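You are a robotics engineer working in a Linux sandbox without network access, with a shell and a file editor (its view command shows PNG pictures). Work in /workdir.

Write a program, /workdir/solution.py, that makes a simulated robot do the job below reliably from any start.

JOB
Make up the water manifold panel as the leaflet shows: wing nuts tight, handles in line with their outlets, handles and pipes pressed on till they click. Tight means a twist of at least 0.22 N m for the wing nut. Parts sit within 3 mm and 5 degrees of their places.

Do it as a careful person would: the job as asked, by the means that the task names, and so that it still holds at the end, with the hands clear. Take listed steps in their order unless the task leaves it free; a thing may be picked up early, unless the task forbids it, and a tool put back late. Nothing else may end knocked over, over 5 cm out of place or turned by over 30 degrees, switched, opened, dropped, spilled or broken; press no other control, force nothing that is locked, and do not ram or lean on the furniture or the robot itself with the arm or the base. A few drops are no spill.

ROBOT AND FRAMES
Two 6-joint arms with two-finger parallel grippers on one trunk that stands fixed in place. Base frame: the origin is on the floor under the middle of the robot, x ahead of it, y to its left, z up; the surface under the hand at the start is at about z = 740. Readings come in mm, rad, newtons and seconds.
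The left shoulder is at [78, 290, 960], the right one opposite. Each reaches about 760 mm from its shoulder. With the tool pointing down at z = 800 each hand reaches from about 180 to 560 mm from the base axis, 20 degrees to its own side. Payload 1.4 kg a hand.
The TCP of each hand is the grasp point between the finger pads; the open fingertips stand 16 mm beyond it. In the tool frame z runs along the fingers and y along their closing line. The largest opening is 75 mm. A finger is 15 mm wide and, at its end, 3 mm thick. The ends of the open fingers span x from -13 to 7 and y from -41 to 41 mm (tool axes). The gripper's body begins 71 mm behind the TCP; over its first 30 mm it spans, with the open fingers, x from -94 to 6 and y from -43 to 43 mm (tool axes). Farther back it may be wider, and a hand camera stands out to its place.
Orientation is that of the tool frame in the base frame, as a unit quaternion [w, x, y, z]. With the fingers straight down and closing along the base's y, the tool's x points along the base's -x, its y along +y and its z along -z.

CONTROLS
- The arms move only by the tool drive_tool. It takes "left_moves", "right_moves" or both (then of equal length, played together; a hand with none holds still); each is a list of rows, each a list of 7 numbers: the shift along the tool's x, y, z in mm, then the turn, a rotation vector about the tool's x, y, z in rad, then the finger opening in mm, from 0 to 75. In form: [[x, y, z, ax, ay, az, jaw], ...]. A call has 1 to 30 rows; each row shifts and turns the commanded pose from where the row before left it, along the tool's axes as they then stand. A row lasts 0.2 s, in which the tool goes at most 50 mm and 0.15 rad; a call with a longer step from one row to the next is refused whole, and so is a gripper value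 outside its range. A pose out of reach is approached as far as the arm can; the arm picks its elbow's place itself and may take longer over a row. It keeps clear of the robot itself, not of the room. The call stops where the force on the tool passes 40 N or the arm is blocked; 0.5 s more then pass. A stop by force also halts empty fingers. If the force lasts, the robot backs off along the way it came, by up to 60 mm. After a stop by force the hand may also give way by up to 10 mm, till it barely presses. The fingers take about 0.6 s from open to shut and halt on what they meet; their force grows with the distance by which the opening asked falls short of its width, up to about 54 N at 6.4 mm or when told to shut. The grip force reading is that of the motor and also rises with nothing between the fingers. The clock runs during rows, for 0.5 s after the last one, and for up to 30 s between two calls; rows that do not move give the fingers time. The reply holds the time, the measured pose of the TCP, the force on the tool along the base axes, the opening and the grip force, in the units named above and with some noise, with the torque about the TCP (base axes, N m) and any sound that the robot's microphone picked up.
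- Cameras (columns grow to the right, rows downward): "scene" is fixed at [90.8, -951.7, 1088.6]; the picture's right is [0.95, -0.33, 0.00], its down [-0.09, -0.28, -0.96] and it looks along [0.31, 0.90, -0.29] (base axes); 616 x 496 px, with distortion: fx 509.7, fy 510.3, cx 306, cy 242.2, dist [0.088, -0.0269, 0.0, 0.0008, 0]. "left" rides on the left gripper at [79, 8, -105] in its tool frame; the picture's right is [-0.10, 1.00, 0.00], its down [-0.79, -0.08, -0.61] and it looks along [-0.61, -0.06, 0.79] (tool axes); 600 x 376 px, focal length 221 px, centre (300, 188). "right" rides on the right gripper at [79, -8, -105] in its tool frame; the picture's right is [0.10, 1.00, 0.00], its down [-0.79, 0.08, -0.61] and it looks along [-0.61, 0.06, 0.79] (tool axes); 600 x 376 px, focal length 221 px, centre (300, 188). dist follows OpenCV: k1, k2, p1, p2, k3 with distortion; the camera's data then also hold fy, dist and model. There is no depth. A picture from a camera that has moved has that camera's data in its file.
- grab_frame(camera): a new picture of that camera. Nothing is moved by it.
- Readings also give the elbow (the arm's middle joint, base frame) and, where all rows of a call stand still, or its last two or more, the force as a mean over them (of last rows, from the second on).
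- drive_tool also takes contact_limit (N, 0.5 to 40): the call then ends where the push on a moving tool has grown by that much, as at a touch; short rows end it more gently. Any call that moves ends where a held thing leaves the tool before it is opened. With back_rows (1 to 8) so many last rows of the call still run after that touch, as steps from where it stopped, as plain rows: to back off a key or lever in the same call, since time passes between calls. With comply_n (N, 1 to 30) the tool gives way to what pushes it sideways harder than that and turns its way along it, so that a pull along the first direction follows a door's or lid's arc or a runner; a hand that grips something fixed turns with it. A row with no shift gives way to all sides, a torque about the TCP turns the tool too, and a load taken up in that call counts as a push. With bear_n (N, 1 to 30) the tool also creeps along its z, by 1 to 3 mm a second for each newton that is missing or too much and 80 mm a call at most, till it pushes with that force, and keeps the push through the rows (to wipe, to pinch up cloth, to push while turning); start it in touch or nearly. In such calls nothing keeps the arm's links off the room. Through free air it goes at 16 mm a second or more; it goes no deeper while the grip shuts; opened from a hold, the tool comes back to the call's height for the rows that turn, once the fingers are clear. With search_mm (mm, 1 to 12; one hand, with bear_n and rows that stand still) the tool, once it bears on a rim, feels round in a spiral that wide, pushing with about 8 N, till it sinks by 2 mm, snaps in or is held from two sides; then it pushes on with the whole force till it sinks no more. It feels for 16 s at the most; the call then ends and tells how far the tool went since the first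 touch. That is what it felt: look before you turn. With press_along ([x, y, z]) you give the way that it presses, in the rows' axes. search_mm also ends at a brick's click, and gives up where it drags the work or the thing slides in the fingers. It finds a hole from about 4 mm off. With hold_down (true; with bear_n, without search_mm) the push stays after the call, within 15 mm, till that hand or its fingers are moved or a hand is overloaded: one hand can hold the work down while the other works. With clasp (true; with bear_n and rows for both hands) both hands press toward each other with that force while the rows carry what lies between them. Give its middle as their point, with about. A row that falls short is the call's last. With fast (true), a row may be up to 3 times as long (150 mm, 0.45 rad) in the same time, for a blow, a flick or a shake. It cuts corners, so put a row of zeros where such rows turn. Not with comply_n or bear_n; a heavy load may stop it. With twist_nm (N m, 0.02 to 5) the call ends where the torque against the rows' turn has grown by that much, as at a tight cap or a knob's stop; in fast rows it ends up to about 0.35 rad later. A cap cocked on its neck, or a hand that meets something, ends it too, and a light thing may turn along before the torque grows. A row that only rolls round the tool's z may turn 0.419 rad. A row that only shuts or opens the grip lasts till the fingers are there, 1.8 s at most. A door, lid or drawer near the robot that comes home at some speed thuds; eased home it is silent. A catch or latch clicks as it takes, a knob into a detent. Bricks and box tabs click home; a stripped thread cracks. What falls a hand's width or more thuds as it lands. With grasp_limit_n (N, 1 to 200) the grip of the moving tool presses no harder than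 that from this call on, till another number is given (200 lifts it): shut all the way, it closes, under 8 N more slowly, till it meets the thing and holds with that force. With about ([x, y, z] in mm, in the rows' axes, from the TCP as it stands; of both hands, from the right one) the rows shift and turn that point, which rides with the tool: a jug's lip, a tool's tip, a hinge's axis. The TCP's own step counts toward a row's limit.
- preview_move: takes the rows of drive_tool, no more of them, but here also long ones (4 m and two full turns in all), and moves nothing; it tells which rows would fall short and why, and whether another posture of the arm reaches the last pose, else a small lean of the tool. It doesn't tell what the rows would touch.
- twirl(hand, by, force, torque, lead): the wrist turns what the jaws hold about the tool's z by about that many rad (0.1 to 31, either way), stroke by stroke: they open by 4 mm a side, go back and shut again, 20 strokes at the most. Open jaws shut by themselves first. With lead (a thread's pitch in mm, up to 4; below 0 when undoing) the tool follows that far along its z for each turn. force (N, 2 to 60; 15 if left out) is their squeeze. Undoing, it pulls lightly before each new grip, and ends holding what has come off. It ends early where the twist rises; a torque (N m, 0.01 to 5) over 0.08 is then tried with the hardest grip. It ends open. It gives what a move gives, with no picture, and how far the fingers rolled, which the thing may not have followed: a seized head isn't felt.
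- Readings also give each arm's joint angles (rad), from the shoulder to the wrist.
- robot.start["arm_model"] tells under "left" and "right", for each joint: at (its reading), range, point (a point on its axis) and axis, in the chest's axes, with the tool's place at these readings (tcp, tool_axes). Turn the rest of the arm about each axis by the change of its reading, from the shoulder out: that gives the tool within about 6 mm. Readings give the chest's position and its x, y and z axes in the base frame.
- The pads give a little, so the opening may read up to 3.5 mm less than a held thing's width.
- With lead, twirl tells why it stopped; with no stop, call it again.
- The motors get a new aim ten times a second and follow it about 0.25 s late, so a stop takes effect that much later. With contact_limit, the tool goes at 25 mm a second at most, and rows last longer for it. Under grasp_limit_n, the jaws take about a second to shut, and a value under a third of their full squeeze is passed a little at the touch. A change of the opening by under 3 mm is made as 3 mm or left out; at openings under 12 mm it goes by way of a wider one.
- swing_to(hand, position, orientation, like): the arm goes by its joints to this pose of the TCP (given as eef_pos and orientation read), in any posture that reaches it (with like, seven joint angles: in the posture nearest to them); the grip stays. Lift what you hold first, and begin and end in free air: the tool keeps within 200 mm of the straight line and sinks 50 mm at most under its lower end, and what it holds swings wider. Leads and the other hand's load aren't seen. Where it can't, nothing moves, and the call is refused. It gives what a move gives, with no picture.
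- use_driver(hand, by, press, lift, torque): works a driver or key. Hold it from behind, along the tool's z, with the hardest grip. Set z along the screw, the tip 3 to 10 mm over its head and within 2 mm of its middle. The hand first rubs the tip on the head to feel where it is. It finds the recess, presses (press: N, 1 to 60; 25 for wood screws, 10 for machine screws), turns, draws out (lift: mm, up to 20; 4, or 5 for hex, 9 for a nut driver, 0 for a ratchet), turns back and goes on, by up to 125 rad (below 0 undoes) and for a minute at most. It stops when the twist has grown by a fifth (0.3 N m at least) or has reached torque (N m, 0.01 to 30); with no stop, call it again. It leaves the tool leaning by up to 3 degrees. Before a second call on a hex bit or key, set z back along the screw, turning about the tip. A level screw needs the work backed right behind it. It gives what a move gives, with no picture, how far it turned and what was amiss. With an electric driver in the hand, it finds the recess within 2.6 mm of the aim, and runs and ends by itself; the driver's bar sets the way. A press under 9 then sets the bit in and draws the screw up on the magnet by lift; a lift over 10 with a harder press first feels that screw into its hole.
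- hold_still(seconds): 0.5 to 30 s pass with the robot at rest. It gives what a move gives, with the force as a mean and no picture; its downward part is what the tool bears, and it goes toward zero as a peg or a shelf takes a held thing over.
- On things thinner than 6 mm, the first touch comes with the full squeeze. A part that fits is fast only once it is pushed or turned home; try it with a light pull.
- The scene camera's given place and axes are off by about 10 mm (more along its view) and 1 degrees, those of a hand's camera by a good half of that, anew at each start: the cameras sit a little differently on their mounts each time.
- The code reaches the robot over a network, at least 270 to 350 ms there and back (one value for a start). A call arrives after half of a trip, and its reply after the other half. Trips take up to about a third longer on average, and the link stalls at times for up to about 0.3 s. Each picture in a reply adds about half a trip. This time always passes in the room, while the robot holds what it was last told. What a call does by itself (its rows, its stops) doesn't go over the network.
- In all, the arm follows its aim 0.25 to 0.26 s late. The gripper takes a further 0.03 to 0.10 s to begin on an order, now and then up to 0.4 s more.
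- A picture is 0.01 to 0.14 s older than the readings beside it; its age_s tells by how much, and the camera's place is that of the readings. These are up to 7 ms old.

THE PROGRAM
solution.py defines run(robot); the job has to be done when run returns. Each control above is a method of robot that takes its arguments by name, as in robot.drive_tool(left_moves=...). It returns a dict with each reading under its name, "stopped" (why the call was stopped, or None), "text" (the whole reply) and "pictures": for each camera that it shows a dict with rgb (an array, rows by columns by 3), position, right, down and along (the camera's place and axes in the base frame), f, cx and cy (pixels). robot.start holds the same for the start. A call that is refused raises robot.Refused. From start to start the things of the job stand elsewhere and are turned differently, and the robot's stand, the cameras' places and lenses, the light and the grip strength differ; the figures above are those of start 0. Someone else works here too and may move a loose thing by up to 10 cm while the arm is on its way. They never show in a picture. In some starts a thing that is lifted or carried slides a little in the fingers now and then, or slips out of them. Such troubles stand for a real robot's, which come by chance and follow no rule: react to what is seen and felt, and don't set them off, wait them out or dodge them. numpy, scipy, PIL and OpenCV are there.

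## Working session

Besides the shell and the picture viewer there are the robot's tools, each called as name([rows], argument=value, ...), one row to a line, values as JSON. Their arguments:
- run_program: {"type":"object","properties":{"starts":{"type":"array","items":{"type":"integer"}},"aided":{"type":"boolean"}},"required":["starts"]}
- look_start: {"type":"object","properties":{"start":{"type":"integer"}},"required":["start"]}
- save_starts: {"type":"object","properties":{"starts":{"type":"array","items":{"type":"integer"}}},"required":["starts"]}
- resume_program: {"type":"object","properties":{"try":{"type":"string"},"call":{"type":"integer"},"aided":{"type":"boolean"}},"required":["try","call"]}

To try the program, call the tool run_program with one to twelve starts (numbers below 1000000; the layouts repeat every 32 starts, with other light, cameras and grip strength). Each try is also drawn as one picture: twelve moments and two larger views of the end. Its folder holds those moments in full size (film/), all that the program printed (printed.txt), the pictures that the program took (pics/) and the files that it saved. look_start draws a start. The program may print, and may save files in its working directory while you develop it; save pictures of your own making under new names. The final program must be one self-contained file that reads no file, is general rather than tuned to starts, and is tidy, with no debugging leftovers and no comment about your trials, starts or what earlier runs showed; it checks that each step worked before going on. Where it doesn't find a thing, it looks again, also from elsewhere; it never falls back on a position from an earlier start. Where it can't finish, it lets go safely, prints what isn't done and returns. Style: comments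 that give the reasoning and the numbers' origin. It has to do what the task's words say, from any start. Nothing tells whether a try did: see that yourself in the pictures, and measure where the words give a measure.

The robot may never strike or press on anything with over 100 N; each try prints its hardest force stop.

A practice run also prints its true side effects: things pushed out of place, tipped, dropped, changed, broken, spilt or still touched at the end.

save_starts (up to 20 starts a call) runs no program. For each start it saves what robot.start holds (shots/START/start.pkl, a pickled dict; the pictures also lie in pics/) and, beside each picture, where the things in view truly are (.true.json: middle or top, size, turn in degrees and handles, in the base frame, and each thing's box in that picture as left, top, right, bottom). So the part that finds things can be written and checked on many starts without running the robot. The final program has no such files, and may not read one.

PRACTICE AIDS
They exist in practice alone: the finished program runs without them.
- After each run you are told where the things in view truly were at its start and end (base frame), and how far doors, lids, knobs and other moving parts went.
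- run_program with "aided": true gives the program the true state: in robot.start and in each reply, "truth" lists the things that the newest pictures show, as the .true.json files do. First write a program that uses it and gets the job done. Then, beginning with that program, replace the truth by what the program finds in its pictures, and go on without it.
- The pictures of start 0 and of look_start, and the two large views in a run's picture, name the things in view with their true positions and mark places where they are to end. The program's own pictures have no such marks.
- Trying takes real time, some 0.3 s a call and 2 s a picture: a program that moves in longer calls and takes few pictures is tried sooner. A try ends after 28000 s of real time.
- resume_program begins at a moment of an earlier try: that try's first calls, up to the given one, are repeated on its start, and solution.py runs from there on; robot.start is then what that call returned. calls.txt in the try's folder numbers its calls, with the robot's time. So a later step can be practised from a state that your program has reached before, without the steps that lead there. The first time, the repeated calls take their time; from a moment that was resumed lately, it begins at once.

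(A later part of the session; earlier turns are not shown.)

```bash
cd /workdir && cat src/hands.py
```

```text
# ---------------------------------------------------------------- handling

class Hands(Lookout):
    """Takes parts up, turns them by setting them down, and offers them to their seats."""

    def spots(self, part):
        """Free places on the mat to set a part down: one handy for each arm, and one that both reach."""
        relief = self.relief(but=[part])
        level = (abs(relief.height - self.tray.T[2, 3]) < 3).astype('u1')
        p = carry(self.tray.T, np.mgrid[-150:151:10, -380:381:10, 0:1].reshape(3, -1).T)
        free = cv2.distanceTransform(level, cv2.DIST_L2, 3).ravel()[relief.cells(p)] - part.shape.radius
        far = np.array([np.linalg.norm((p - arm.chain.point[0])[:, :2], axis=1) for arm in self.arms])
        spots = []
        for awkward in (*abs(far - 360), far.max(0) - 400):   # 360 mm out, the hand can lean every way
            cost = awkward / 100 + 20 / free.clip(0.01)
            if free.max() > 3 and all(np.linalg.norm(p[cost.argmin()] - spot) > 40 for spot in spots):
                spots.append(p[cost.argmin()])
        return spots

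    def route(self, part, goals, rise, extra=0):
        """Plans the part's way to one of these poses, from which the hand must be able to rise so far."""
        def goal_costs(arm, relief, T, opening):
            return pose_costs(arm, relief, T, opening, rise) + np.reshape(extra, (-1, 1, 1))

        options = {arm: picks(arm, self.relief(arm.other.parked), part) for arm in self.arms}
        reliefs = {arm: self.relief(arm.other.parked, [part]) for arm in self.arms}
        route = Route(part, options, reliefs, goals, goal_costs, self.spots(part))
        if route.cost >= NEVER:
            part.misses = 2
            raise Trouble('I find no way to grip the %s and put it in place' % part.name)
        return route

    def roomy(self, T, width):
        """The opening that keeps the fingers best clear of a part and of its neighbours."""
        relief, openings = self.relief(), np.minimum(width + np.arange(6, 25, 2), 75)
        slack = relief.slack(np.repeat([backed(T, way) for way in (0, 7, 14, 25)], len(openings), 0), np.tile(openings, 4))
        return openings[(slack.reshape(4, -1).min(0).clip(None, 2) - abs(openings - width - 16) / 100).argmax()]

    def expect(self, part, view):
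        share = view.share(part)
        if share is not None and share < self.LOST:
            part.misses = 2
            raise Trouble('the %s is not where I thought' % part.name)

    def take(self, route):
        part, arm, planned = route.part, route.arm, route.part.T
        width = part.kind.width[route.way]
        self.park(arm.other)
        arm.jaw = self.roomy(part.T @ route.pick, width)
        arm.go(backed(part.T @ route.pick, 35), self.relief(arm.other.column))
        part.loosen(part.doubt(0.02, 0.01, 0.7, 0.3))
        for back, shake in (17, 3), (0, 2):
            self.expect(part, self.look(arm, part))
            if np.dot(apart(part.T, planned), (1, part.shape.radius)) > 8:
                raise Trouble('the %s lies otherwise than I planned for' % part.name)
            arm.settle(backed(part.T @ route.pick, back), shake)
        # The jaws centre the part and square it to their pads; the rest of its pose stays as it was.
        off = inv(arm.T) @ part.T @ route.grip
        step = np.r_[rotvec(off[:3, :3]), off[:3, 3]] * [0, 1, 0, 1, 0, 1]
        arm.grip(0)
        if not -4 < arm.opening - width < 2:   # the pads give by up to 3.5 mm
            part.misses = 2
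            raise Trouble('the grip on the %s reads %.1f mm' % (part.name, arm.opening))
        A = adjoint(route.hold)
        part.put(arm.T @ nudge(step) @ inv(route.hold), A @ np.diag(np.array([0.025, 0.025, 0.04, 0.7, 0.4, 0.7]) ** 2) @ A.T, arm)
        part.width, part.home = width, inv(self.tray.T) @ part.T
        arm.held, arm.load = part, part.kind.mass
        arm.line(moved(arm.T, 34 * UP), 8, 2)   # the pipes stand 20 mm deep in their blocks
        self.expect(part, self.look(arm))

    def over(self, arm, place, height):
        """The tool's pose that has the held part so high over a place."""
        T = moved(place @ inv(arm.held.local), height * UP)
        if arm.room(T) < -0.03:
            raise Trouble('the %s has turned in the fingers too far to be put in place' % arm.held.name)
        return T

    def let_go(self, arm, place, carrier, *doubt):
        """Opens, backs off and looks how the part has come to lie; it should be about at that place."""
        part = arm.held
        arm.relax()
        part.lay(place, carrier, *doubt)
        arm.held, arm.load = None, 0
        arm.grip(self.roomy(arm.T, part.width))
        arm.loosen(1)
        arm.line(backed(arm.T, 35), 9, 3)
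        self.expect(part, self.look(arm, part))

    def set_down(self, arm, target, settled):
        """Puts the held part down; both poses are in the tray's axes."""
        arm.go(self.over(arm, self.tray.T @ target, 22), self.relief(arm.other.column))
        self.expect(arm.held, self.look(arm))
        arm.settle(self.over(arm, self.tray.T @ target, 0), 1.7, free=False)
        self.let_go(arm, self.tray.T @ settled, self.tray, 0.1, 0.02, 2.5, 0.5)

    def bring(self, part, seats, rise):
        """Gets the part into a hand that can put it on one of these seats; returns that arm and seat."""
        for _ in range(6):
            self.review(part)
            route = self.route(part, self.panel.T @ np.array(seats), rise)
            stop = inv(self.tray.T) @ [route.target, route.settled]
            self.take(route)
            if route.goal is not None:
                return route.arm, seats[route.goal]
            self.set_down(route.arm, *stop)
        raise Trouble('the %s does not stay as I set it down' % part.name)

    def miss(self, part, seat):
        """How far a part is from its seat: its shift in the panel's axes, its tilt and its turn in degrees."""
        off = inv(self.panel.T @ seat) @ part.T
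        turn = np.degrees([np.arccos(min(off[2, 2], 1)), np.arctan2(off[1, 0], off[0, 0])])
        return seat[:3, :3] @ off[:3, 3], *turn

    def offer(self, arm, seat, mouth):
        """Holds the part in line with its seat, 5 mm over the height at which they would first touch."""
        arm.go(self.over(arm, self.panel.T @ seat, mouth + 24), self.relief(arm.other.column))
        self.expect(arm.held, self.look(arm))
        for height, shake in (11, 3), (5, 2.5), (5, 2):
            arm.settle(self.over(arm, self.panel.T @ seat, mouth + height), shake)
            self.expect(arm.held, self.look(arm))
            shift, tilt, _ = self.miss(arm.held, seat)
            if height == 5 and np.linalg.norm(shift[:2]) < 1.5 and tilt < 2:
                break

    def enter(self, arm, seat, mouth, depth):
        """Lowers the part with a light tremor till it has sunk so deep past the mouth.

        Where it stays on the rim it is lifted, looked at, and tried a little to another side."""
        for peck in range(9):
            aside = spin(UP, 2.4 * peck) @ X * 0.45 * np.sqrt(max(peck - 1, 0) * 2)
            for beyond in (2, 6):   # the second leans on it with about 8 N
                arm.settle(moved(self.over(arm, self.panel.T @ seat, mouth - depth - beyond), aside), 1.6, free=False)
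                if self.miss(arm.held, seat)[0][2] < mouth - depth + 0.5:
                    return
            arm.settle(self.over(arm, self.panel.T @ seat, mouth + 6), 1.6)
            arm.loosen(1)
            self.expect(arm.held, self.look(arm))
        raise Trouble('the %s does not go onto its seat' % arm.held.name)

    def recover(self):
        """Gets the hands clear and empty after a step has gone wrong."""
        for arm in self.arms:
            part = arm.held
            if part is not None and arm.opening < 0.6 * part.width - 2:
                arm.held, arm.load = None, 0
                part.lay(moved(part.T, (self.relief().top(part.middle) + 8 - part.middle[2]) * UP), self.tray, 0.1, 0.1, 2, 2)
                part.misses = 2
            arm.relax()
            arm.loosen(2)
            if arm.held is None and arm.jaw == 0:
                arm.grip(arm.opening + 12)
            if self.relief().slack(arm.T[None], arm.opening, arm.held_points())[0] < 4:
                arm.line(backed(arm.T, 35) if arm.held is None else moved(arm.T, 35 * UP), 8, 3)
            if arm.held is not None:
                self.put_back(arm)

    def put_back(self, arm):
        """Returns the held part to where it was taken from, feeling for the touch."""
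        part = arm.held
        home = self.tray.T @ part.home
        T = home @ inv(part.local)
        arm.go(moved(T, 32 * UP), self.relief(arm.other.column))
        arm.settle(moved(T, 24 * UP))
        arm.line(moved(T, -3 * UP), 3, contact_limit=7)
        with suppress(Trouble):
            self.let_go(arm, home, self.tray, 0.1, 0.05, 2.5, 1)
        part.misses = 2
```

```bash
cd /workdir && cat src/arm.py src/space.py
```

```text
# ---------------------------------------------------------------- moving

class Trouble(Exception):
    """A step did not work; the message says how."""


class Slipped(Trouble):
    """What the hand held is gone."""


def tool(azimuth, lean, roll=0):
    """The fingers lean from straight down toward the azimuth, and the hand is rolled about them."""
    return spin(UP, azimuth) @ spin([0, -1, 0], lean) @ spin(UP, roll) @ DOWN


def poses(R, p):
    T = np.zeros(np.broadcast_shapes(R.shape[:-2], np.shape(p)[:-1]) + (4, 4))
    T[..., :3, :3], T[..., :3, 3], T[..., 3, 3] = R, p, 1
    return T


def moved(T, shift):
    return poses(T[..., :3, :3], T[..., :3, 3] + shift)


def backed(T, way):
    return moved(T, -way * T[..., :3, 2])


def apart(A, B):
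    """The distance and the angle between two poses."""
    return np.linalg.norm(A[:3, 3] - B[:3, 3]), np.linalg.norm(rotvec(A[:3, :3].T @ B[:3, :3]))


def blend(A, B, shares):
    v = rotvec(A[:3, :3].T @ B[:3, :3])
    return [pose(A[:3, :3] @ rot(v * t), A[:3, 3] + (B[:3, 3] - A[:3, 3]) * t) for t in shares]


def between(A, B, step, turn):
    """Poses from A to B; the last steps shrink, since a joint that stops from speed overshoots by chance."""
    distance, angle = apart(A, B)
    rows, steps = max(distance / step, angle / turn), [min(1.5 / step, 1)]
    while sum(steps) < rows:
        steps.append(min(steps[-1] * 1.7, 1))
    return blend(A, B, np.cumsum(steps[::-1]) / sum(steps))


class Arm(Limb):
    """Poses given to it are true ones; its aim is the pose last commanded, in the readings' terms."""
    # By how much the aim may lead each joint before it turns, in rad, by the readings. The elbow's
    # sign is opposite so that, in a tremor, it takes back most of what the shoulder moves the hand.
    FRICTION = np.array([3.5, 9, -10, 12, 12, 14]) / 1000
    TREMOR = np.array([3, -2.8, 2.5, -2.1, 1.7, -1.4, 1.1, -0.9, 0])
    STIFF = 1.4   # N for each mm that the aim lies beyond a touch, by the readings

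    def __init__(self, world, robot, hand):
        super().__init__(world, robot.start, hand)
        self.robot, self.side = robot, 1 if hand == 'left' else -1
        self.aim, self.jaw = read_pose(robot.start, hand), 75.0
        self.other = self.held = self.reply = None
        self.sounds = ''
        self.rest = np.array([-1.05, -0.2, 1.9, 1.35, np.pi / 2, 0])   # hand down, out at its own side

    @property
    def read(self):
        return self.chain.fk(self.q)

    @property
    def lead(self):
        return self.chain.ik(self.aim)[0] - self.q

    @property
    def column(self):
        return self.chain.point[0], self.T[:3, 3]

    @property
    def parked(self):
        return self.chain.point[0], self.chain.fk(self.rest)[:3, 3]

    @property
    def push(self):
        """The upward force on the tool, in N."""
        return self.reply.get(self.hand + '_mean force', self.reply[self.hand + '_force'])[2]

    def _call(self, rows, **how):
        reply = self.robot.drive_tool(**{self.hand + '_moves': [[*map(float, row), self.jaw] for row in rows]}, **how)
        self.sounds += str(reply.get('heard', ''))
        for arm in self, self.other:
            arm.reply = reply
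            arm.set(arm.chain.ik(read_pose(reply, arm.hand))[0], reply[arm.hand + '_opening'])
        return reply['stopped']

    def drive(self, aims, rest=0, **how):
        """Runs through these aims and rests; returns why it was stopped, if it was."""
        pairs, aims = list(zip([self.aim, *aims], aims)), []
        for a, b in pairs:   # a row may go 50 mm and 0.15 rad
            aims += blend(a, b, np.linspace(0, 1, int(max(np.divide(apart(a, b), (49, 0.149)))) + 2)[1:])
        steps = [inv(a) @ b for a, b in zip([self.aim, *aims], aims)]
        rows = [np.r_[step[:3, 3], rotvec(step[:3, :3])] for step in steps] + [np.zeros(6)] * rest
        for first in range(0, len(rows), 30):
            stopped = self._call(rows[first:first + 30], **how)
            if stopped:   # the arm falls back to where it was stopped, and that is its new aim
                self._call(np.zeros((2, 6)))
                self.aim = self.read
            elif steps:
                self.aim = aims[min(first + 30, len(aims)) - 1]
            if self.held is not None and self.jaw == 0 and self.opening < 0.6 * self.held.width - 2:
                raise Slipped('the %s slipped out of the fingers' % self.held.name)
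            if stopped:
                return stopped

    def grip(self, opening):
        self.jaw = float(np.clip(opening, 0, 75))
        self.drive([], 2)

    def line(self, T, step=10, rest=1, **how):
        """Goes straight to a pose, keeping the lead that the aim has over the soft joints."""
        return self.drive(between(self.aim, self.chain.fk(self.reading(T) + self.lead), step, 0.1), rest, **how)

    def follow(self, way, **how):
        """Moves along a curve from where it stands; the aim leads each joint by its friction, so that it keeps to it."""
        q = np.array([self.q] + [self.reading(T) for T in way])
        leads = 0.8 * abs(self.FRICTION) * np.tanh(np.gradient(q, axis=0) / 0.004)
        leads[0] *= 0.5
        return self.drive(self.chain.fk(q + leads), 1, **how)

    def relax(self):
        """Takes the aim back to where the tool is, so that it no longer pushes."""
        if abs(self.lead / self.FRICTION).max() > 1:
            self.drive(between(self.aim, self.read, 12, 0.1), 1)

    def settle(self, T, shake=3, free=True):
        """Goes to a pose exactly: a dying tremor of the aim leaves each joint in the middle of its friction."""
        goal = self.chain.fk(self.reading(T))
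        way = between(self.aim, goal, 6, 0.09) + [goal] * 4
        tremor = np.r_[np.zeros(max(len(way) - len(self.TREMOR), 0)), self.TREMOR.clip(-shake, shake)]
        q = self.chain.ik(np.array(way + [goal] * (len(tremor) - len(way))))[0]
        stopped = self.drive(self.chain.fk(q + np.outer(tremor, self.FRICTION)))
        if stopped:
            raise Trouble('the %s arm was %s' % (self.hand, stopped))
        if free:   # what lead is left comes from the load or from my reckoning of the aim
            self.aim = self.chain.fk(self.q + 0.45 * self.lead)

    def reaches(self, T, relief):
        """The room to the joints' limits at these poses; below 0 also where the forearm comes too low,
        or where the fingers' roots, which the robot reckons as wide open, come near its stand."""
        room = self.room(T)
        roots = carry(inv(self._base()) @ T, np.array([(x, y, -62) for x in (-92, 6) for y in (-68, 68)]))
        room[(roots[..., ::2] < np.add(relief.STAND, 5)).all(2).any(1)] = -1
        near = np.nonzero(room > 0)[0]
        if len(near):
            F = self.chain.frames(self.chain.ik(inv(self._base()) @ T[near])[0])[2]
            elbow, joint = self.chain.point[2:4]
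            forearm = carry(self._base() @ F, joint + np.outer([-0.1, 0, 0.1, 0.2, 0.35], elbow - joint))
            room[near[(forearm[..., 2] - relief.top(forearm, -1)).min(1) < 50]] = -1
        return room

    def held_points(self):
        return None if self.held is None else carry(self.held.local, self.held.shape.points).astype('f4')

    def way_to(self, q, relief):
        """Joint angles along a free way to q: the straight one, raised at the shoulder as far as needed."""
        t = np.linspace(0, 1, 121)[:, None]
        best, best_slack = None, -np.inf
        for lift, early in [(0, 0)] + [(lift, early) for lift in (0.08, 0.18, 0.3, 0.5) for early in (0, 0.15)]:
            along = np.clip((t - early) / (1 - 2 * early), 0, 1)
            way = self.q + (q - self.q) * along
            way[:, 1] -= lift * np.sin(np.pi * np.minimum(np.minimum(t, 1 - t) * 2, 0.5))[:, 0]
            T = self._base() @ self.chain.fk(way + self._bend(self.q) * (1 - along) + self._bend(q) * along)
            slack = relief.slack(T, max(self.opening, self.jaw), self.held_points())
            # The moving tool trails and cuts corners, so the margin grows away from both ends.
            from_end = np.minimum(*(np.linalg.norm(T[:, :3, 3] - end[:3, 3], axis=1) for end in (T[0], T[-1])))
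            wanted = np.minimum(min(slack[0], slack[-1], 1) - 0.2 + from_end / 25, 1.9)
            if (slack - wanted).min() > best_slack:
                best, best_slack = way, (slack - wanted).min()
            if best_slack >= 0:
                break
        return best if best_slack > -0.8 else None

    def go(self, T, relief, rest=3):
        """Takes the hand through free air to a pose."""
        way = self.way_to(self.reading(T), relief)
        if way is None:
            raise Trouble('no free way for the %s arm' % self.hand)
        way += np.linspace(1, 0, len(way))[:, None] * self.lead
        A = self.chain.fk(way)
        turns = np.arccos(np.clip((np.einsum('nij,nij->n', A[1:, :3, :3], A[:-1, :3, :3]) - 1) / 2, -1, 1))
        rows = np.r_[0, np.cumsum(np.maximum(np.linalg.norm(np.diff(A[:, :3, 3], axis=0), axis=1) / 36, turns / 0.13))]
        # The speed rises over the first three rows and falls over the last three.
        count = int(rows[-1]) + 5
        speed = np.minimum(np.minimum(np.arange(count), np.arange(count)[::-1]) + 1, 4)
        at = np.cumsum(speed) / speed.sum() * rows[-1]
        stopped = self.drive(self.chain.fk(np.array([np.interp(at, rows, joint) for joint in way.T]).T), rest)
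        self.aim = self.chain.fk(self.q + self.lead.clip(-abs(self.FRICTION), abs(self.FRICTION)))
        if stopped or apart(self.T, T)[0] > 25:
            raise Trouble('the %s arm fell short: %s' % (self.hand, stopped))

    def picture(self):
        view = View(self, self.robot.grab_frame(camera=self.hand)['pictures'][self.hand])
        self.set(view.q)
        self.age()
        return view


# ---------------------------------------------------------------- free space

def _hand_points():
    """Points on the hand's skin, the side to which the jaws move each, and the margin that each wants."""
    sections = np.vstack([FINGER, [-61, -92, 5, 2.7, 31]])
    rows = []
    for z in (15.5, 13, 10, 6, 2, -3, -8, -14, -20, -27, -34, -42, -51, -61):
        x0, x1, y0, y1 = (np.interp(-z, -sections[:, 0], column) for column in sections.T[1:])
        depth = 15.5 - z
        for x in np.linspace(x0, x1, int((x1 - x0) / (5 + depth / 8)) + 2):
            rows += [(x, side * y, z, side, 1 + depth / 16) for side in (1, -1) for y in (y0, y1)]
    rows += [(x, y, -71, 0, 6) for x in np.linspace(-94, 6, 6) for y in np.linspace(-43, 43, 6)]
    rows += [(x, y, -101, 0, 7) for x in np.linspace(-94, 6, 5) for y in (-46, 0, 46)]
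    rows += [(92 + x, y, -116 + z, 0, 8) for x, z in ((-17, 0), (17, 0), (0, 17), (0, -17), (-45, 0), (-75, 0)) for y in (-15, 15)]
    rows += [(x, y, z, 0, 9) for z in (-135, -165, -200) for x, y in
             ((-5, 0), (-25, 32), (-25, -32), (-60, 38), (-60, -38), (-100, 36), (-100, -36), (-132, 15), (-132, -15))]
    rows = np.array(rows, 'f4')
    return rows[:, :3], rows[:, 3:4] * np.array([0, 0.5, 0], 'f4'), rows[:, 4]


SKIN, SKIN_OPENS, SKIN_MARGIN = _hand_points()


def skin(opening):
    return SKIN + SKIN_OPENS * np.asarray(opening, 'f4')[..., None, None]


class Relief:
    """The room as a map of heights on a 1 mm grid, as one arm has to mind it."""
    CORNER, SIZE = np.array([0, -850]), (950, 1500)
    STEPS = np.array([0, 1, 2, 4, 7, 11, 17], 'f4')   # the map is also kept widened by so many mm
    STAND = 165, 862   # the front edge and the top of the plate that carries the arms, by preview_move

    def __init__(self, things, posts=()):
        height = self.height = np.full(self.SIZE, BENCH_Z, 'f4')
        height[:self.STAND[0], 350:1350] = self.STAND[1]
        for thing in things:
            for solid in thing.shape.solids:
                self._draw(solid, thing.T)
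        for p in posts:   # the other arm's foot and hand
            self._draw(rod(NONE, 2, p[:2], 125, 0, 1400), np.eye(4))
        maps = [height]
        for r in range(int(self.STEPS[-1])):
            height = cv2.dilate(height, cv2.getStructuringElement(cv2.MORPH_RECT if r % 3 == 1 else cv2.MORPH_CROSS, (3, 3)))
            if r + 1 in self.STEPS:
                maps.append(height)
        self.maps = np.array(maps).reshape(len(maps), -1)

    def _draw(self, solid, T):
        corners, normals = carry(T, solid.corners) - np.append(self.CORNER, 0), solid.normals @ T[:3, :3].T
        low, high = (np.clip(c[:2], 0, self.SIZE).astype(int) for c in (corners.min(0), corners.max(0) + 2))
        patch, up = self.height[low[0]:high[0], low[1]:high[1]], normals[:, 2] > 0.1
        if patch.size:
            hull = cv2.convexHull(np.rint((corners[:, :2] - low)[:, ::-1] * 8).astype('i4'))
            covered = cv2.fillConvexPoly(np.zeros(patch.shape, 'u1'), hull, 1, shift=3) > 0
            x, y = (np.arange(low[k], high[k]) + self.CORNER[k] - T[k, 3] for k in (0, 1))
            faces = [(d - n[0] * x[:, None] - n[1] * y) / n[2] for n, d in zip(normals[up], solid.offsets[up])]
            np.maximum(patch, np.min(faces, 0) + T[2, 3], out=patch, where=covered)

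    def cells(self, p):
        i = np.rint(p[..., :2] - self.CORNER).astype('i4')
        return i[..., 0].clip(0, self.SIZE[0] - 1) * self.SIZE[1] + i[..., 1].clip(0, self.SIZE[1] - 1)

    def top(self, p, step=0):
        return self.maps[step][self.cells(p)]

    def gap(self, p):
        """About how far points are from what stands there; a gap below counts double, as heights are surer."""
        cells, gap = self.cells(p), -99
        for r, heights in zip(self.STEPS, self.maps):
            gap = np.maximum(gap, np.minimum(r + 0.5, 2 * (p[..., 2] - heights[cells])))
        return gap

    def slack(self, T, opening, held=None):
        """The hand's least gap at each of these poses, as a multiple of the margin that it wants."""
        T, slack = T.astype('f4'), np.zeros(len(T))
        opening = np.broadcast_to(opening, len(T))
        for i in range(0, len(T), 500):
            part = slice(i, i + 500)
            slack[part] = (self.gap(carry(T[part], skin(opening[part]))) / SKIN_MARGIN).min(1)
        return slack if held is None else np.minimum(slack, self.gap(carry(T, held)).min(1) / 2)

    def hides(self, eyes, p):
        """Whether something stands between each eye and the point; the first 25 mm are its own."""
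        way = eyes - p
        steps = p + unit(way)[:, None] * np.arange(25, 200, 3)[:, None]
        steps = np.where(np.linalg.norm(steps - p, axis=2, keepdims=True) < np.linalg.norm(way, axis=1)[:, None, None], steps, eyes[:, None])
        return (self.top(steps, 4) > steps[..., 2]).any(1)
```

```bash
cd /workdir && cat src/work.py
```

```text
# ---------------------------------------------------------------- looking

class Part(Thing):
    def __init__(self, world, kind):
        super().__init__(world, kind.name, kind.shape)
        self.kind, self.seat = kind, None   # the seat is set once it is fitted
        self.width = self.home = None       # as it was last gripped, and where
        self.misses = 0                     # in how many pictures in a row it was not where I thought
        self.tight = False

    @property
    def middle(self):
        return carry(self.T, self.shape.middle[None])[0]

    def doubt(self, yaw, tilt, level, height):
        """The covariance of its pose when it may have turned about its middle and shifted."""
        A = adjoint(pose(None, self.shape.middle))
        return A @ spread(self.T[2, :3], yaw, tilt, level, height) @ A.T

    def lay(self, T, carrier, *doubt):
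        self.put(T, 0, carrier)
        self.loosen(self.doubt(*doubt))
        self.misses = 0


class Lookout:
    """The robot with all that it knows about the work, and how it comes to know it."""
    SURE, LOST = 0.55, 0.36   # a thing's share of matched edges: it is surely there; it is not
    HIGH = MAT_Z + 125        # the fingers keep above this till all tall things are found

    def __init__(self, robot):
        self.robot, self.world = robot, World()
        self.arms = left, right = [Arm(self.world, robot, hand) for hand in ('left', 'right')]
        left.other, right.other = right, left
        for arm in self.arms:   # its own fingers tell how each camera sits
            view = View(arm, robot.start['pictures'][arm.hand])
            arm.set(view.q)
            self.world.fit(view, [arm.fingers], 3, 32)
        self.panel, self.tray = Thing(self.world, 'panel', panel_shape()), Thing(self.world, 'tray', tray_shape())
        self.leaflet = Ghost(leaflet_shape(), pose(None, [190, 0, BENCH_Z - MAT_Z]), self.tray)   # till seen: right behind it

        def several(kind, count):
            return [Part(self.world, kind) for _ in range(count)]

        self.manifolds = {colour: several(manifold_kind(colour), 1) for colour in (RED, BLUE)}
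        self.pipes = {colour: several(pipe_kind(colour), 3) for colour in (RED, BLUE)}
        self.handles = {colour: several(handle_kind(colour), 3) for colour in (RED, BLUE)}
        self.bars, self.nuts = several(bar_kind(), 2), several(nut_kind(), 2)
        self.parts = [m for m in self.world.members if isinstance(m, Part)]

    def standing(self, but=()):
        """All that has been found and is not in a hand."""
        return [t for t in self.world.things() if not isinstance(t.carrier, Arm) and t not in but]

    def loose(self):
        return [part for part in self.parts if part.seat is None and part.local is not None]

    def relief(self, posts=(), but=(), more=()):
        return Relief(self.standing(but) + [self.leaflet] * (self.tray.local is not None) + list(more), posts)

    def nearest(self, point):
        return min(self.arms, key=lambda arm: np.linalg.norm(point - arm.chain.point[0]))

    def look(self, arm, watch=None, doubt=(0.08, 0.05, 2.5, 1)):
        """Takes a picture and fits all that is known to it; the watched part is allowed to have moved."""
        world, view = self.world, arm.picture()
        things = self.standing() + [arm.fingers] + [arm.held] * (arm.held is not None)
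        ground = [self.panel, self.tray] + [part for part in self.parts if part.seat is not None]
        before, fits = world.save(), []
        # Where the picture and the model disagree, the arm's play has flipped or the panel was shoved.
        for play, shove in ((0, 0), (4, 0), (1, 5)):
            world.restore(before)
            arm.loosen(play)
            self.panel.loosen(spread(Z, shove / 200, 0, shove, 0))
            view.report = world.fit(view, things)
            share = view.share(*ground)
            fits.append((self.SURE if share is None else share - 0.05 * len(fits), view.report, world.save()))
            if fits[-1][0] >= self.SURE:
                break
        share, view.report, after = max(fits, key=lambda fit: fit[0])
        world.restore(after if share > self.LOST else before)
        if arm.held is not None:   # it may have slid along the pads or turned between them
            A = adjoint(inv(arm.held.local) @ pose(None, [0, 0, 8]))
            self._refit(view, arm.held, A @ np.diag(np.array([0.04, 0.2, 0.06, 3.5, 0.4, 3.5]) ** 2) @ A.T)
        if watch is not None:
            self._refit(view, watch, watch.doubt(*doubt))
        for part in self.parts:
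            share = view.share(part)
            if share is not None:
                part.misses = 0 if share > self.SURE else part.misses + (share < self.LOST)
        world.even_out(view)
        view.anchor(self.panel if self.tray.local is None else self.tray)
        return view

    def _refit(self, view, part, cov):
        """Fits a part again with more freedom, and keeps that if it is clearly better."""
        first, saved = view.share(part), self.world.save()
        if first is not None and first < 0.88:
            part.loosen(cov)
            report = self.world.fit(view, [part], 3)
            if part in report and report[part][0] > first + 0.06 and report[part][1] > 0.7 * view.report[part][1]:
                view.report.update(report)
            else:
                self.world.restore(saved)

    def viewpoint(self, arm, target, relief, distance, low, unlike=()):
        """A near pose from which the hand's camera sees the point freely and from a new side."""
        count = 3000
        azimuth, lean, roll, u, v, far = DICE.uniform([-np.pi, 0, -np.pi, -0.3, -0.5, distance[0]],
                                                      [np.pi, 0.75, np.pi, 0.3, -0.25, distance[1]], (count, 6)).T
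        R = tool(azimuth, lean, roll)
        seen = carry(arm.lens, unit(np.c_[u, v, np.ones(count)]) * far[:, None])
        T = poses(R, target - np.einsum('nij,nj->ni', R, seen))
        T = T[T[:, 2, 3] > low + 16]
        T = T[arm.reaches(T, relief) > 0.1]
        eyes = (T @ arm.lens)[:, :3, 3]
        sights = unit(eyes - target)
        cost = np.linalg.norm((arm.chain.ik(T)[0] - arm.q) * [1, 1, 1, 0.5, 0.5, 0.3], axis=1) + 6 * (0.75 - sights[:, 2]).clip(0)
        for sight in unlike:
            cost += 6 * (0.65 - np.linalg.norm(sights - sight, axis=1)).clip(0)
        best = np.argsort(cost)[:300]
        opening, held = max(arm.opening, arm.jaw), arm.held_points()
        best = best[(relief.slack(moved(T[best], -10 * UP), opening, held) > 1.9) & ~relief.hides(eyes[best], target)]
        return T[best[0]] if len(best) else None

    def park(self, arm):
        if abs(arm.q - arm.rest).max() > 0.2:
            arm.go(arm.true(arm.rest), self.relief(), 0)

    def visit(self, arm, target, distance, low, unlike=()):
        """Takes the camera to where it sees the point, from farther off if need be; tells whether it could."""
        self.park(arm.other)
        relief = self.relief(arm.other.column)
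        for more in (0, 70, 160):
            T = self.viewpoint(arm, target, relief, np.add(distance, more), low, [unit(v.camera[:3, 3] - target) for v in unlike])
            if T is not None and arm.way_to(arm.reading(T), relief) is not None:
                arm.go(T, relief)
                return True
        return False

    def inspect(self, target, above, count=2, **how):
        """Looks closely at a point from so many sides, with the fingers at least so far above it."""
        arm, views = self.nearest(target), []
        for _ in range(count):
            if self.visit(arm, target, (165, 200), target[2] + above, views):
                views.append(self.look(arm, **how))
        return views

    def find_panel(self, arm, fresh):
        """Finds the panel by its two strips and looks at it till the arm's errors are known."""
        self.park(arm.other)
        good = []
        for turn in range(12):
            if self.panel.local is None or fresh or turn > 5 and not good:
                # From 330 mm out the camera sees the bench up to the leaflet; the arm pans till the strips show.
                azimuth = -arm.side * (0.65, 1.0, 0.3, 1.3, 0)[turn % 5]
                p = arm.chain.point[0] + spin(UP, azimuth) @ [330, 0, 0]
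                arm.go(pose(tool(azimuth, 0.05), [p[0], p[1], MAT_Z + 240]), self.relief(arm.other.column))
            elif not self.visit(arm, self.panel.T[:3, 3], (260, 330), self.HIGH, good[-3:]):
                continue
            view, saved = arm.picture(), self.world.save()
            strips = find_strips(view)
            if strips and fresh:
                hot, cold = strips
                self.panel.put(pose(spin(UP, np.arctan2(*(hot - cold)[1::-1])), (hot + cold) / 2 - 4 * UP), spread(Z, 0.2, 0.001, 40, 0.1))
            if strips and len(good) < 2:
                pin(self.world, view, self.panel, [[108.2, 0, 4], [-108.2, 0, 4]], strips, 4)
            if strips or good:
                view.report = self.world.fit(view, [self.panel, arm.fingers], 3)
            if (view.share(self.panel) or 0) > 0.5:
                fresh = False
                view.anchor(self.panel)
                self.world.even_out(view)
                good.append(view)
                if len(good) == 4:
                    return
            else:
                self.world.restore(saved)
        raise Trouble('the %s camera does not find the panel' % arm.hand)

    def find_tray(self, arm):
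        """The panel lies about in the tray's middle; the mat's rim tells where exactly."""
        T = moved(self.panel.T, (MAT_Z - BOARD_Z) * UP)
        for turn in range(6):
            guess = pose(self.panel.T[:3, :3] @ spin(Z, np.pi * (self.panel.T[0, 0] < 0)), T[:3, 3])
            if self.visit(arm, carry(guess, np.array([[-40 + 15 * turn, arm.side * 230, 0]]))[0], (290, 350), self.HIGH):
                view, saved = arm.picture(), self.world.save()
                self.world.fit(view, [self.panel, arm.fingers])
                self.tray.put(guess, spread(Z, 0.06, 0.001, 15 + 10 * turn, 0.3))
                view.report = self.world.fit(view, [self.tray, self.panel], 4, 50)
                if (view.share(self.tray) or 0) > 0.55:
                    return
                self.world.restore(saved)
        raise Trouble('I do not find the tray')

    def find_leaflet(self, views):
        """The leaflet's foot is where the bench's wood ends behind the tray."""
        grid = np.mgrid[190:300:3, -150:151:10, 0:1][..., 0].transpose(1, 2, 0) + (BENCH_Z - MAT_Z) * UP
        wood = clues(views, self.standing(), WOOD, carry(self.tray.T, grid)).mean(1)
        self.leaflet.local[0, 3] = grid[np.argmax(wood <= 0.5 * wood.max()), 0, 0] - 3

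    def recognise(self, part, views, point, reach):
        """How well the pictures show such a part near the point, its pose there, and whether it leans."""
        search = Search(views, part.kind, point, reach, self.standing([part]))
        if not search.patches:
            return 0, None, False
        T, leans = search.lying(Relief(self.standing([part])))
        return search.share(T) * (0.93 if leans else 1), T, leans

    def accept(self, part, share, T, leans):
        if share > part.kind.least:
            part.lay(T, self.tray, 0.05, 0.1 if leans else 0.015, 1.5, 1.5 if leans else 0.4)
            part.misses = 2 * (leans or share < part.kind.least + 0.08)   # then it wants a closer look
        return share > part.kind.least

    def hunches(self, kind, views, count):
        """The places that most likely hold an unknown part of this kind."""
        places = np.mgrid[-230:250:4, -520:521:4, 0:1][..., 0].transpose(1, 2, 0)
        grid = carry(self.tray.T, places)
        grid[..., 2] = Relief(self.standing()).top(grid) + min(kind.shape.radius / 3, 20 if kind.mass else 8)
        density = clues(views, self.standing(), kind.pattern.own, grid)
        density[(places[..., 0] > self.leaflet.local[0, 3] - 10) & (abs(places[..., 1]) < 260)] = 0
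        density[(abs(places[..., :2]) > [165, 400]).any(2)] *= 0.6   # the room beyond the bench shows there too
        density = cv2.GaussianBlur(density, (0, 0), kind.shape.radius / 11)
        peaks = (density == cv2.dilate(density, np.ones((int(kind.shape.radius / 4) * 2 + 1,) * 2))) & (density > 0.03)
        return grid[peaks][np.argsort(-density[peaks])[:count]]

    def pick_out(self, parts, views):
        """Finds in these pictures those of the parts that are still missing."""
        self.find_pipes(views)
        for kind in dict.fromkeys(part.kind for part in parts if part.local is None):
            missing, found = [part for part in parts if part.kind is kind and part.local is None], []
            for point in self.hunches(kind, views, 2 * len(missing) + 3):
                found.append(self.recognise(missing[0], views, point, 8 + kind.shape.radius / 3))
                if sum(share > kind.least + 0.1 for share, _, _ in found) == len(missing):
                    break
            for share, T, leans in sorted(found, key=lambda find: -find[0]):
                taken = [part.middle for part in self.parts if part.local is not None]
                if missing and share and all(np.linalg.norm(carry(T, kind.shape.middle[None]) - p) > 14 for p in taken):
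                    if self.accept(missing[0], share, T, leans):
                        missing.pop(0)

    def find_pipes(self, views):
        """Which colour of pipe stands in each of the tray's blocks, if any."""
        for x, y in [(x, side * y) for x, y in RACK for side in (1, -1)]:
            T = self.tray.T @ pose(None, [x, y, 0])
            axis = carry(T, np.outer(np.arange(26, 80, 4), UP))
            shares = {colour: clues(views, [self.panel, self.tray], colour, axis).mean() for colour in self.pipes}
            colour = max(shares, key=shares.get)
            missing = [pipe for pipe in self.pipes[colour] if pipe.local is None]
            if missing and shares[colour] > 0.4 and all(np.linalg.norm(part.middle - axis[5]) > 20 for part in self.loose()):
                missing[0].lay(T, self.tray, 0.01, 0.015, 1, 0.3)

    def stations(self, arm):
        """Points that together show one arm's half of the tray and of the bench round it."""
        places = (150, 60), (30, 240), (90, 370), (-110, 360), (-130, 220), (-150, 70)
        return carry(self.tray.T, np.array([(x, arm.side * y, 0) for x, y in places]))

    def survey(self):
        """Calibrates each arm on the panel and looks over its half of the tray."""
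        views = []
        for arm in self.arms:
            arm.jaw = 0.0   # shut fingers hide least
            self.find_panel(arm, self.panel.local is None)
            if self.tray.local is None:
                self.find_tray(arm)
            own = []
            for point in self.stations(arm):
                if self.visit(arm, point, (235, 280), self.HIGH, own[-1:]):
                    own.append(self.look(arm))
            views += own
        self.find_leaflet(views)
        self.pick_out(self.parts, views)

    def confirm(self, part, point):
        """Looks closely for the part at a point; it stays an obstacle there while the hand is near."""
        views = self.inspect(point, 30 + part.shape.radius / 2)
        part.local = None
        self.find_pipes(views)
        if part.local is None:
            self.accept(part, *self.recognise(part, views, point, 8 + part.shape.radius / 4))
        part.misses = 0
        return views

    def locate(self, part):
        """Finds a part anew: where I last had it, then round that place, then all over the bench."""
        last, views = self.panel.T[:3, 3], []
        if part.local is not None:
            last, views = part.middle, self.confirm(part, part.middle)
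        ring = list(np.append(last[:2], MAT_Z) + spin(UP, np.arange(4) * np.pi / 2) @ [70, 0, 0]) * bool(views)
        corners = carry(self.tray.T, np.array([(x, y, 0) for x in (-150, 0, 150) for y in (-400, -170, 170, 400)]))
        rest = sorted([*corners, *self.stations(self.arms[0]), *self.stations(self.arms[1])], key=lambda p: np.linalg.norm(p - last))
        for point in ring + rest:
            if part.local is None and views:
                self.pick_out([part], views[-4:])
                if part.local is not None:
                    views += self.confirm(part, part.middle)
            if part.local is not None:
                return
            arm = self.nearest(point)
            if self.visit(arm, point, (210, 260), self.HIGH - 20, views[-1:]):
                views.append(self.look(arm))
        raise Trouble('I do not find a %s' % part.name)

    def review(self, wanted):
        """Finds the wanted part if it is missing, and every loose one that is not where I thought."""
        for part in [part for part in self.loose() if part.misses >= 2 and part is not wanted]:
            with suppress(Trouble):   # it is sought again when its turn comes
                self.locate(part)
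        if wanted.local is None or wanted.misses >= 2:
            self.locate(wanted)
```

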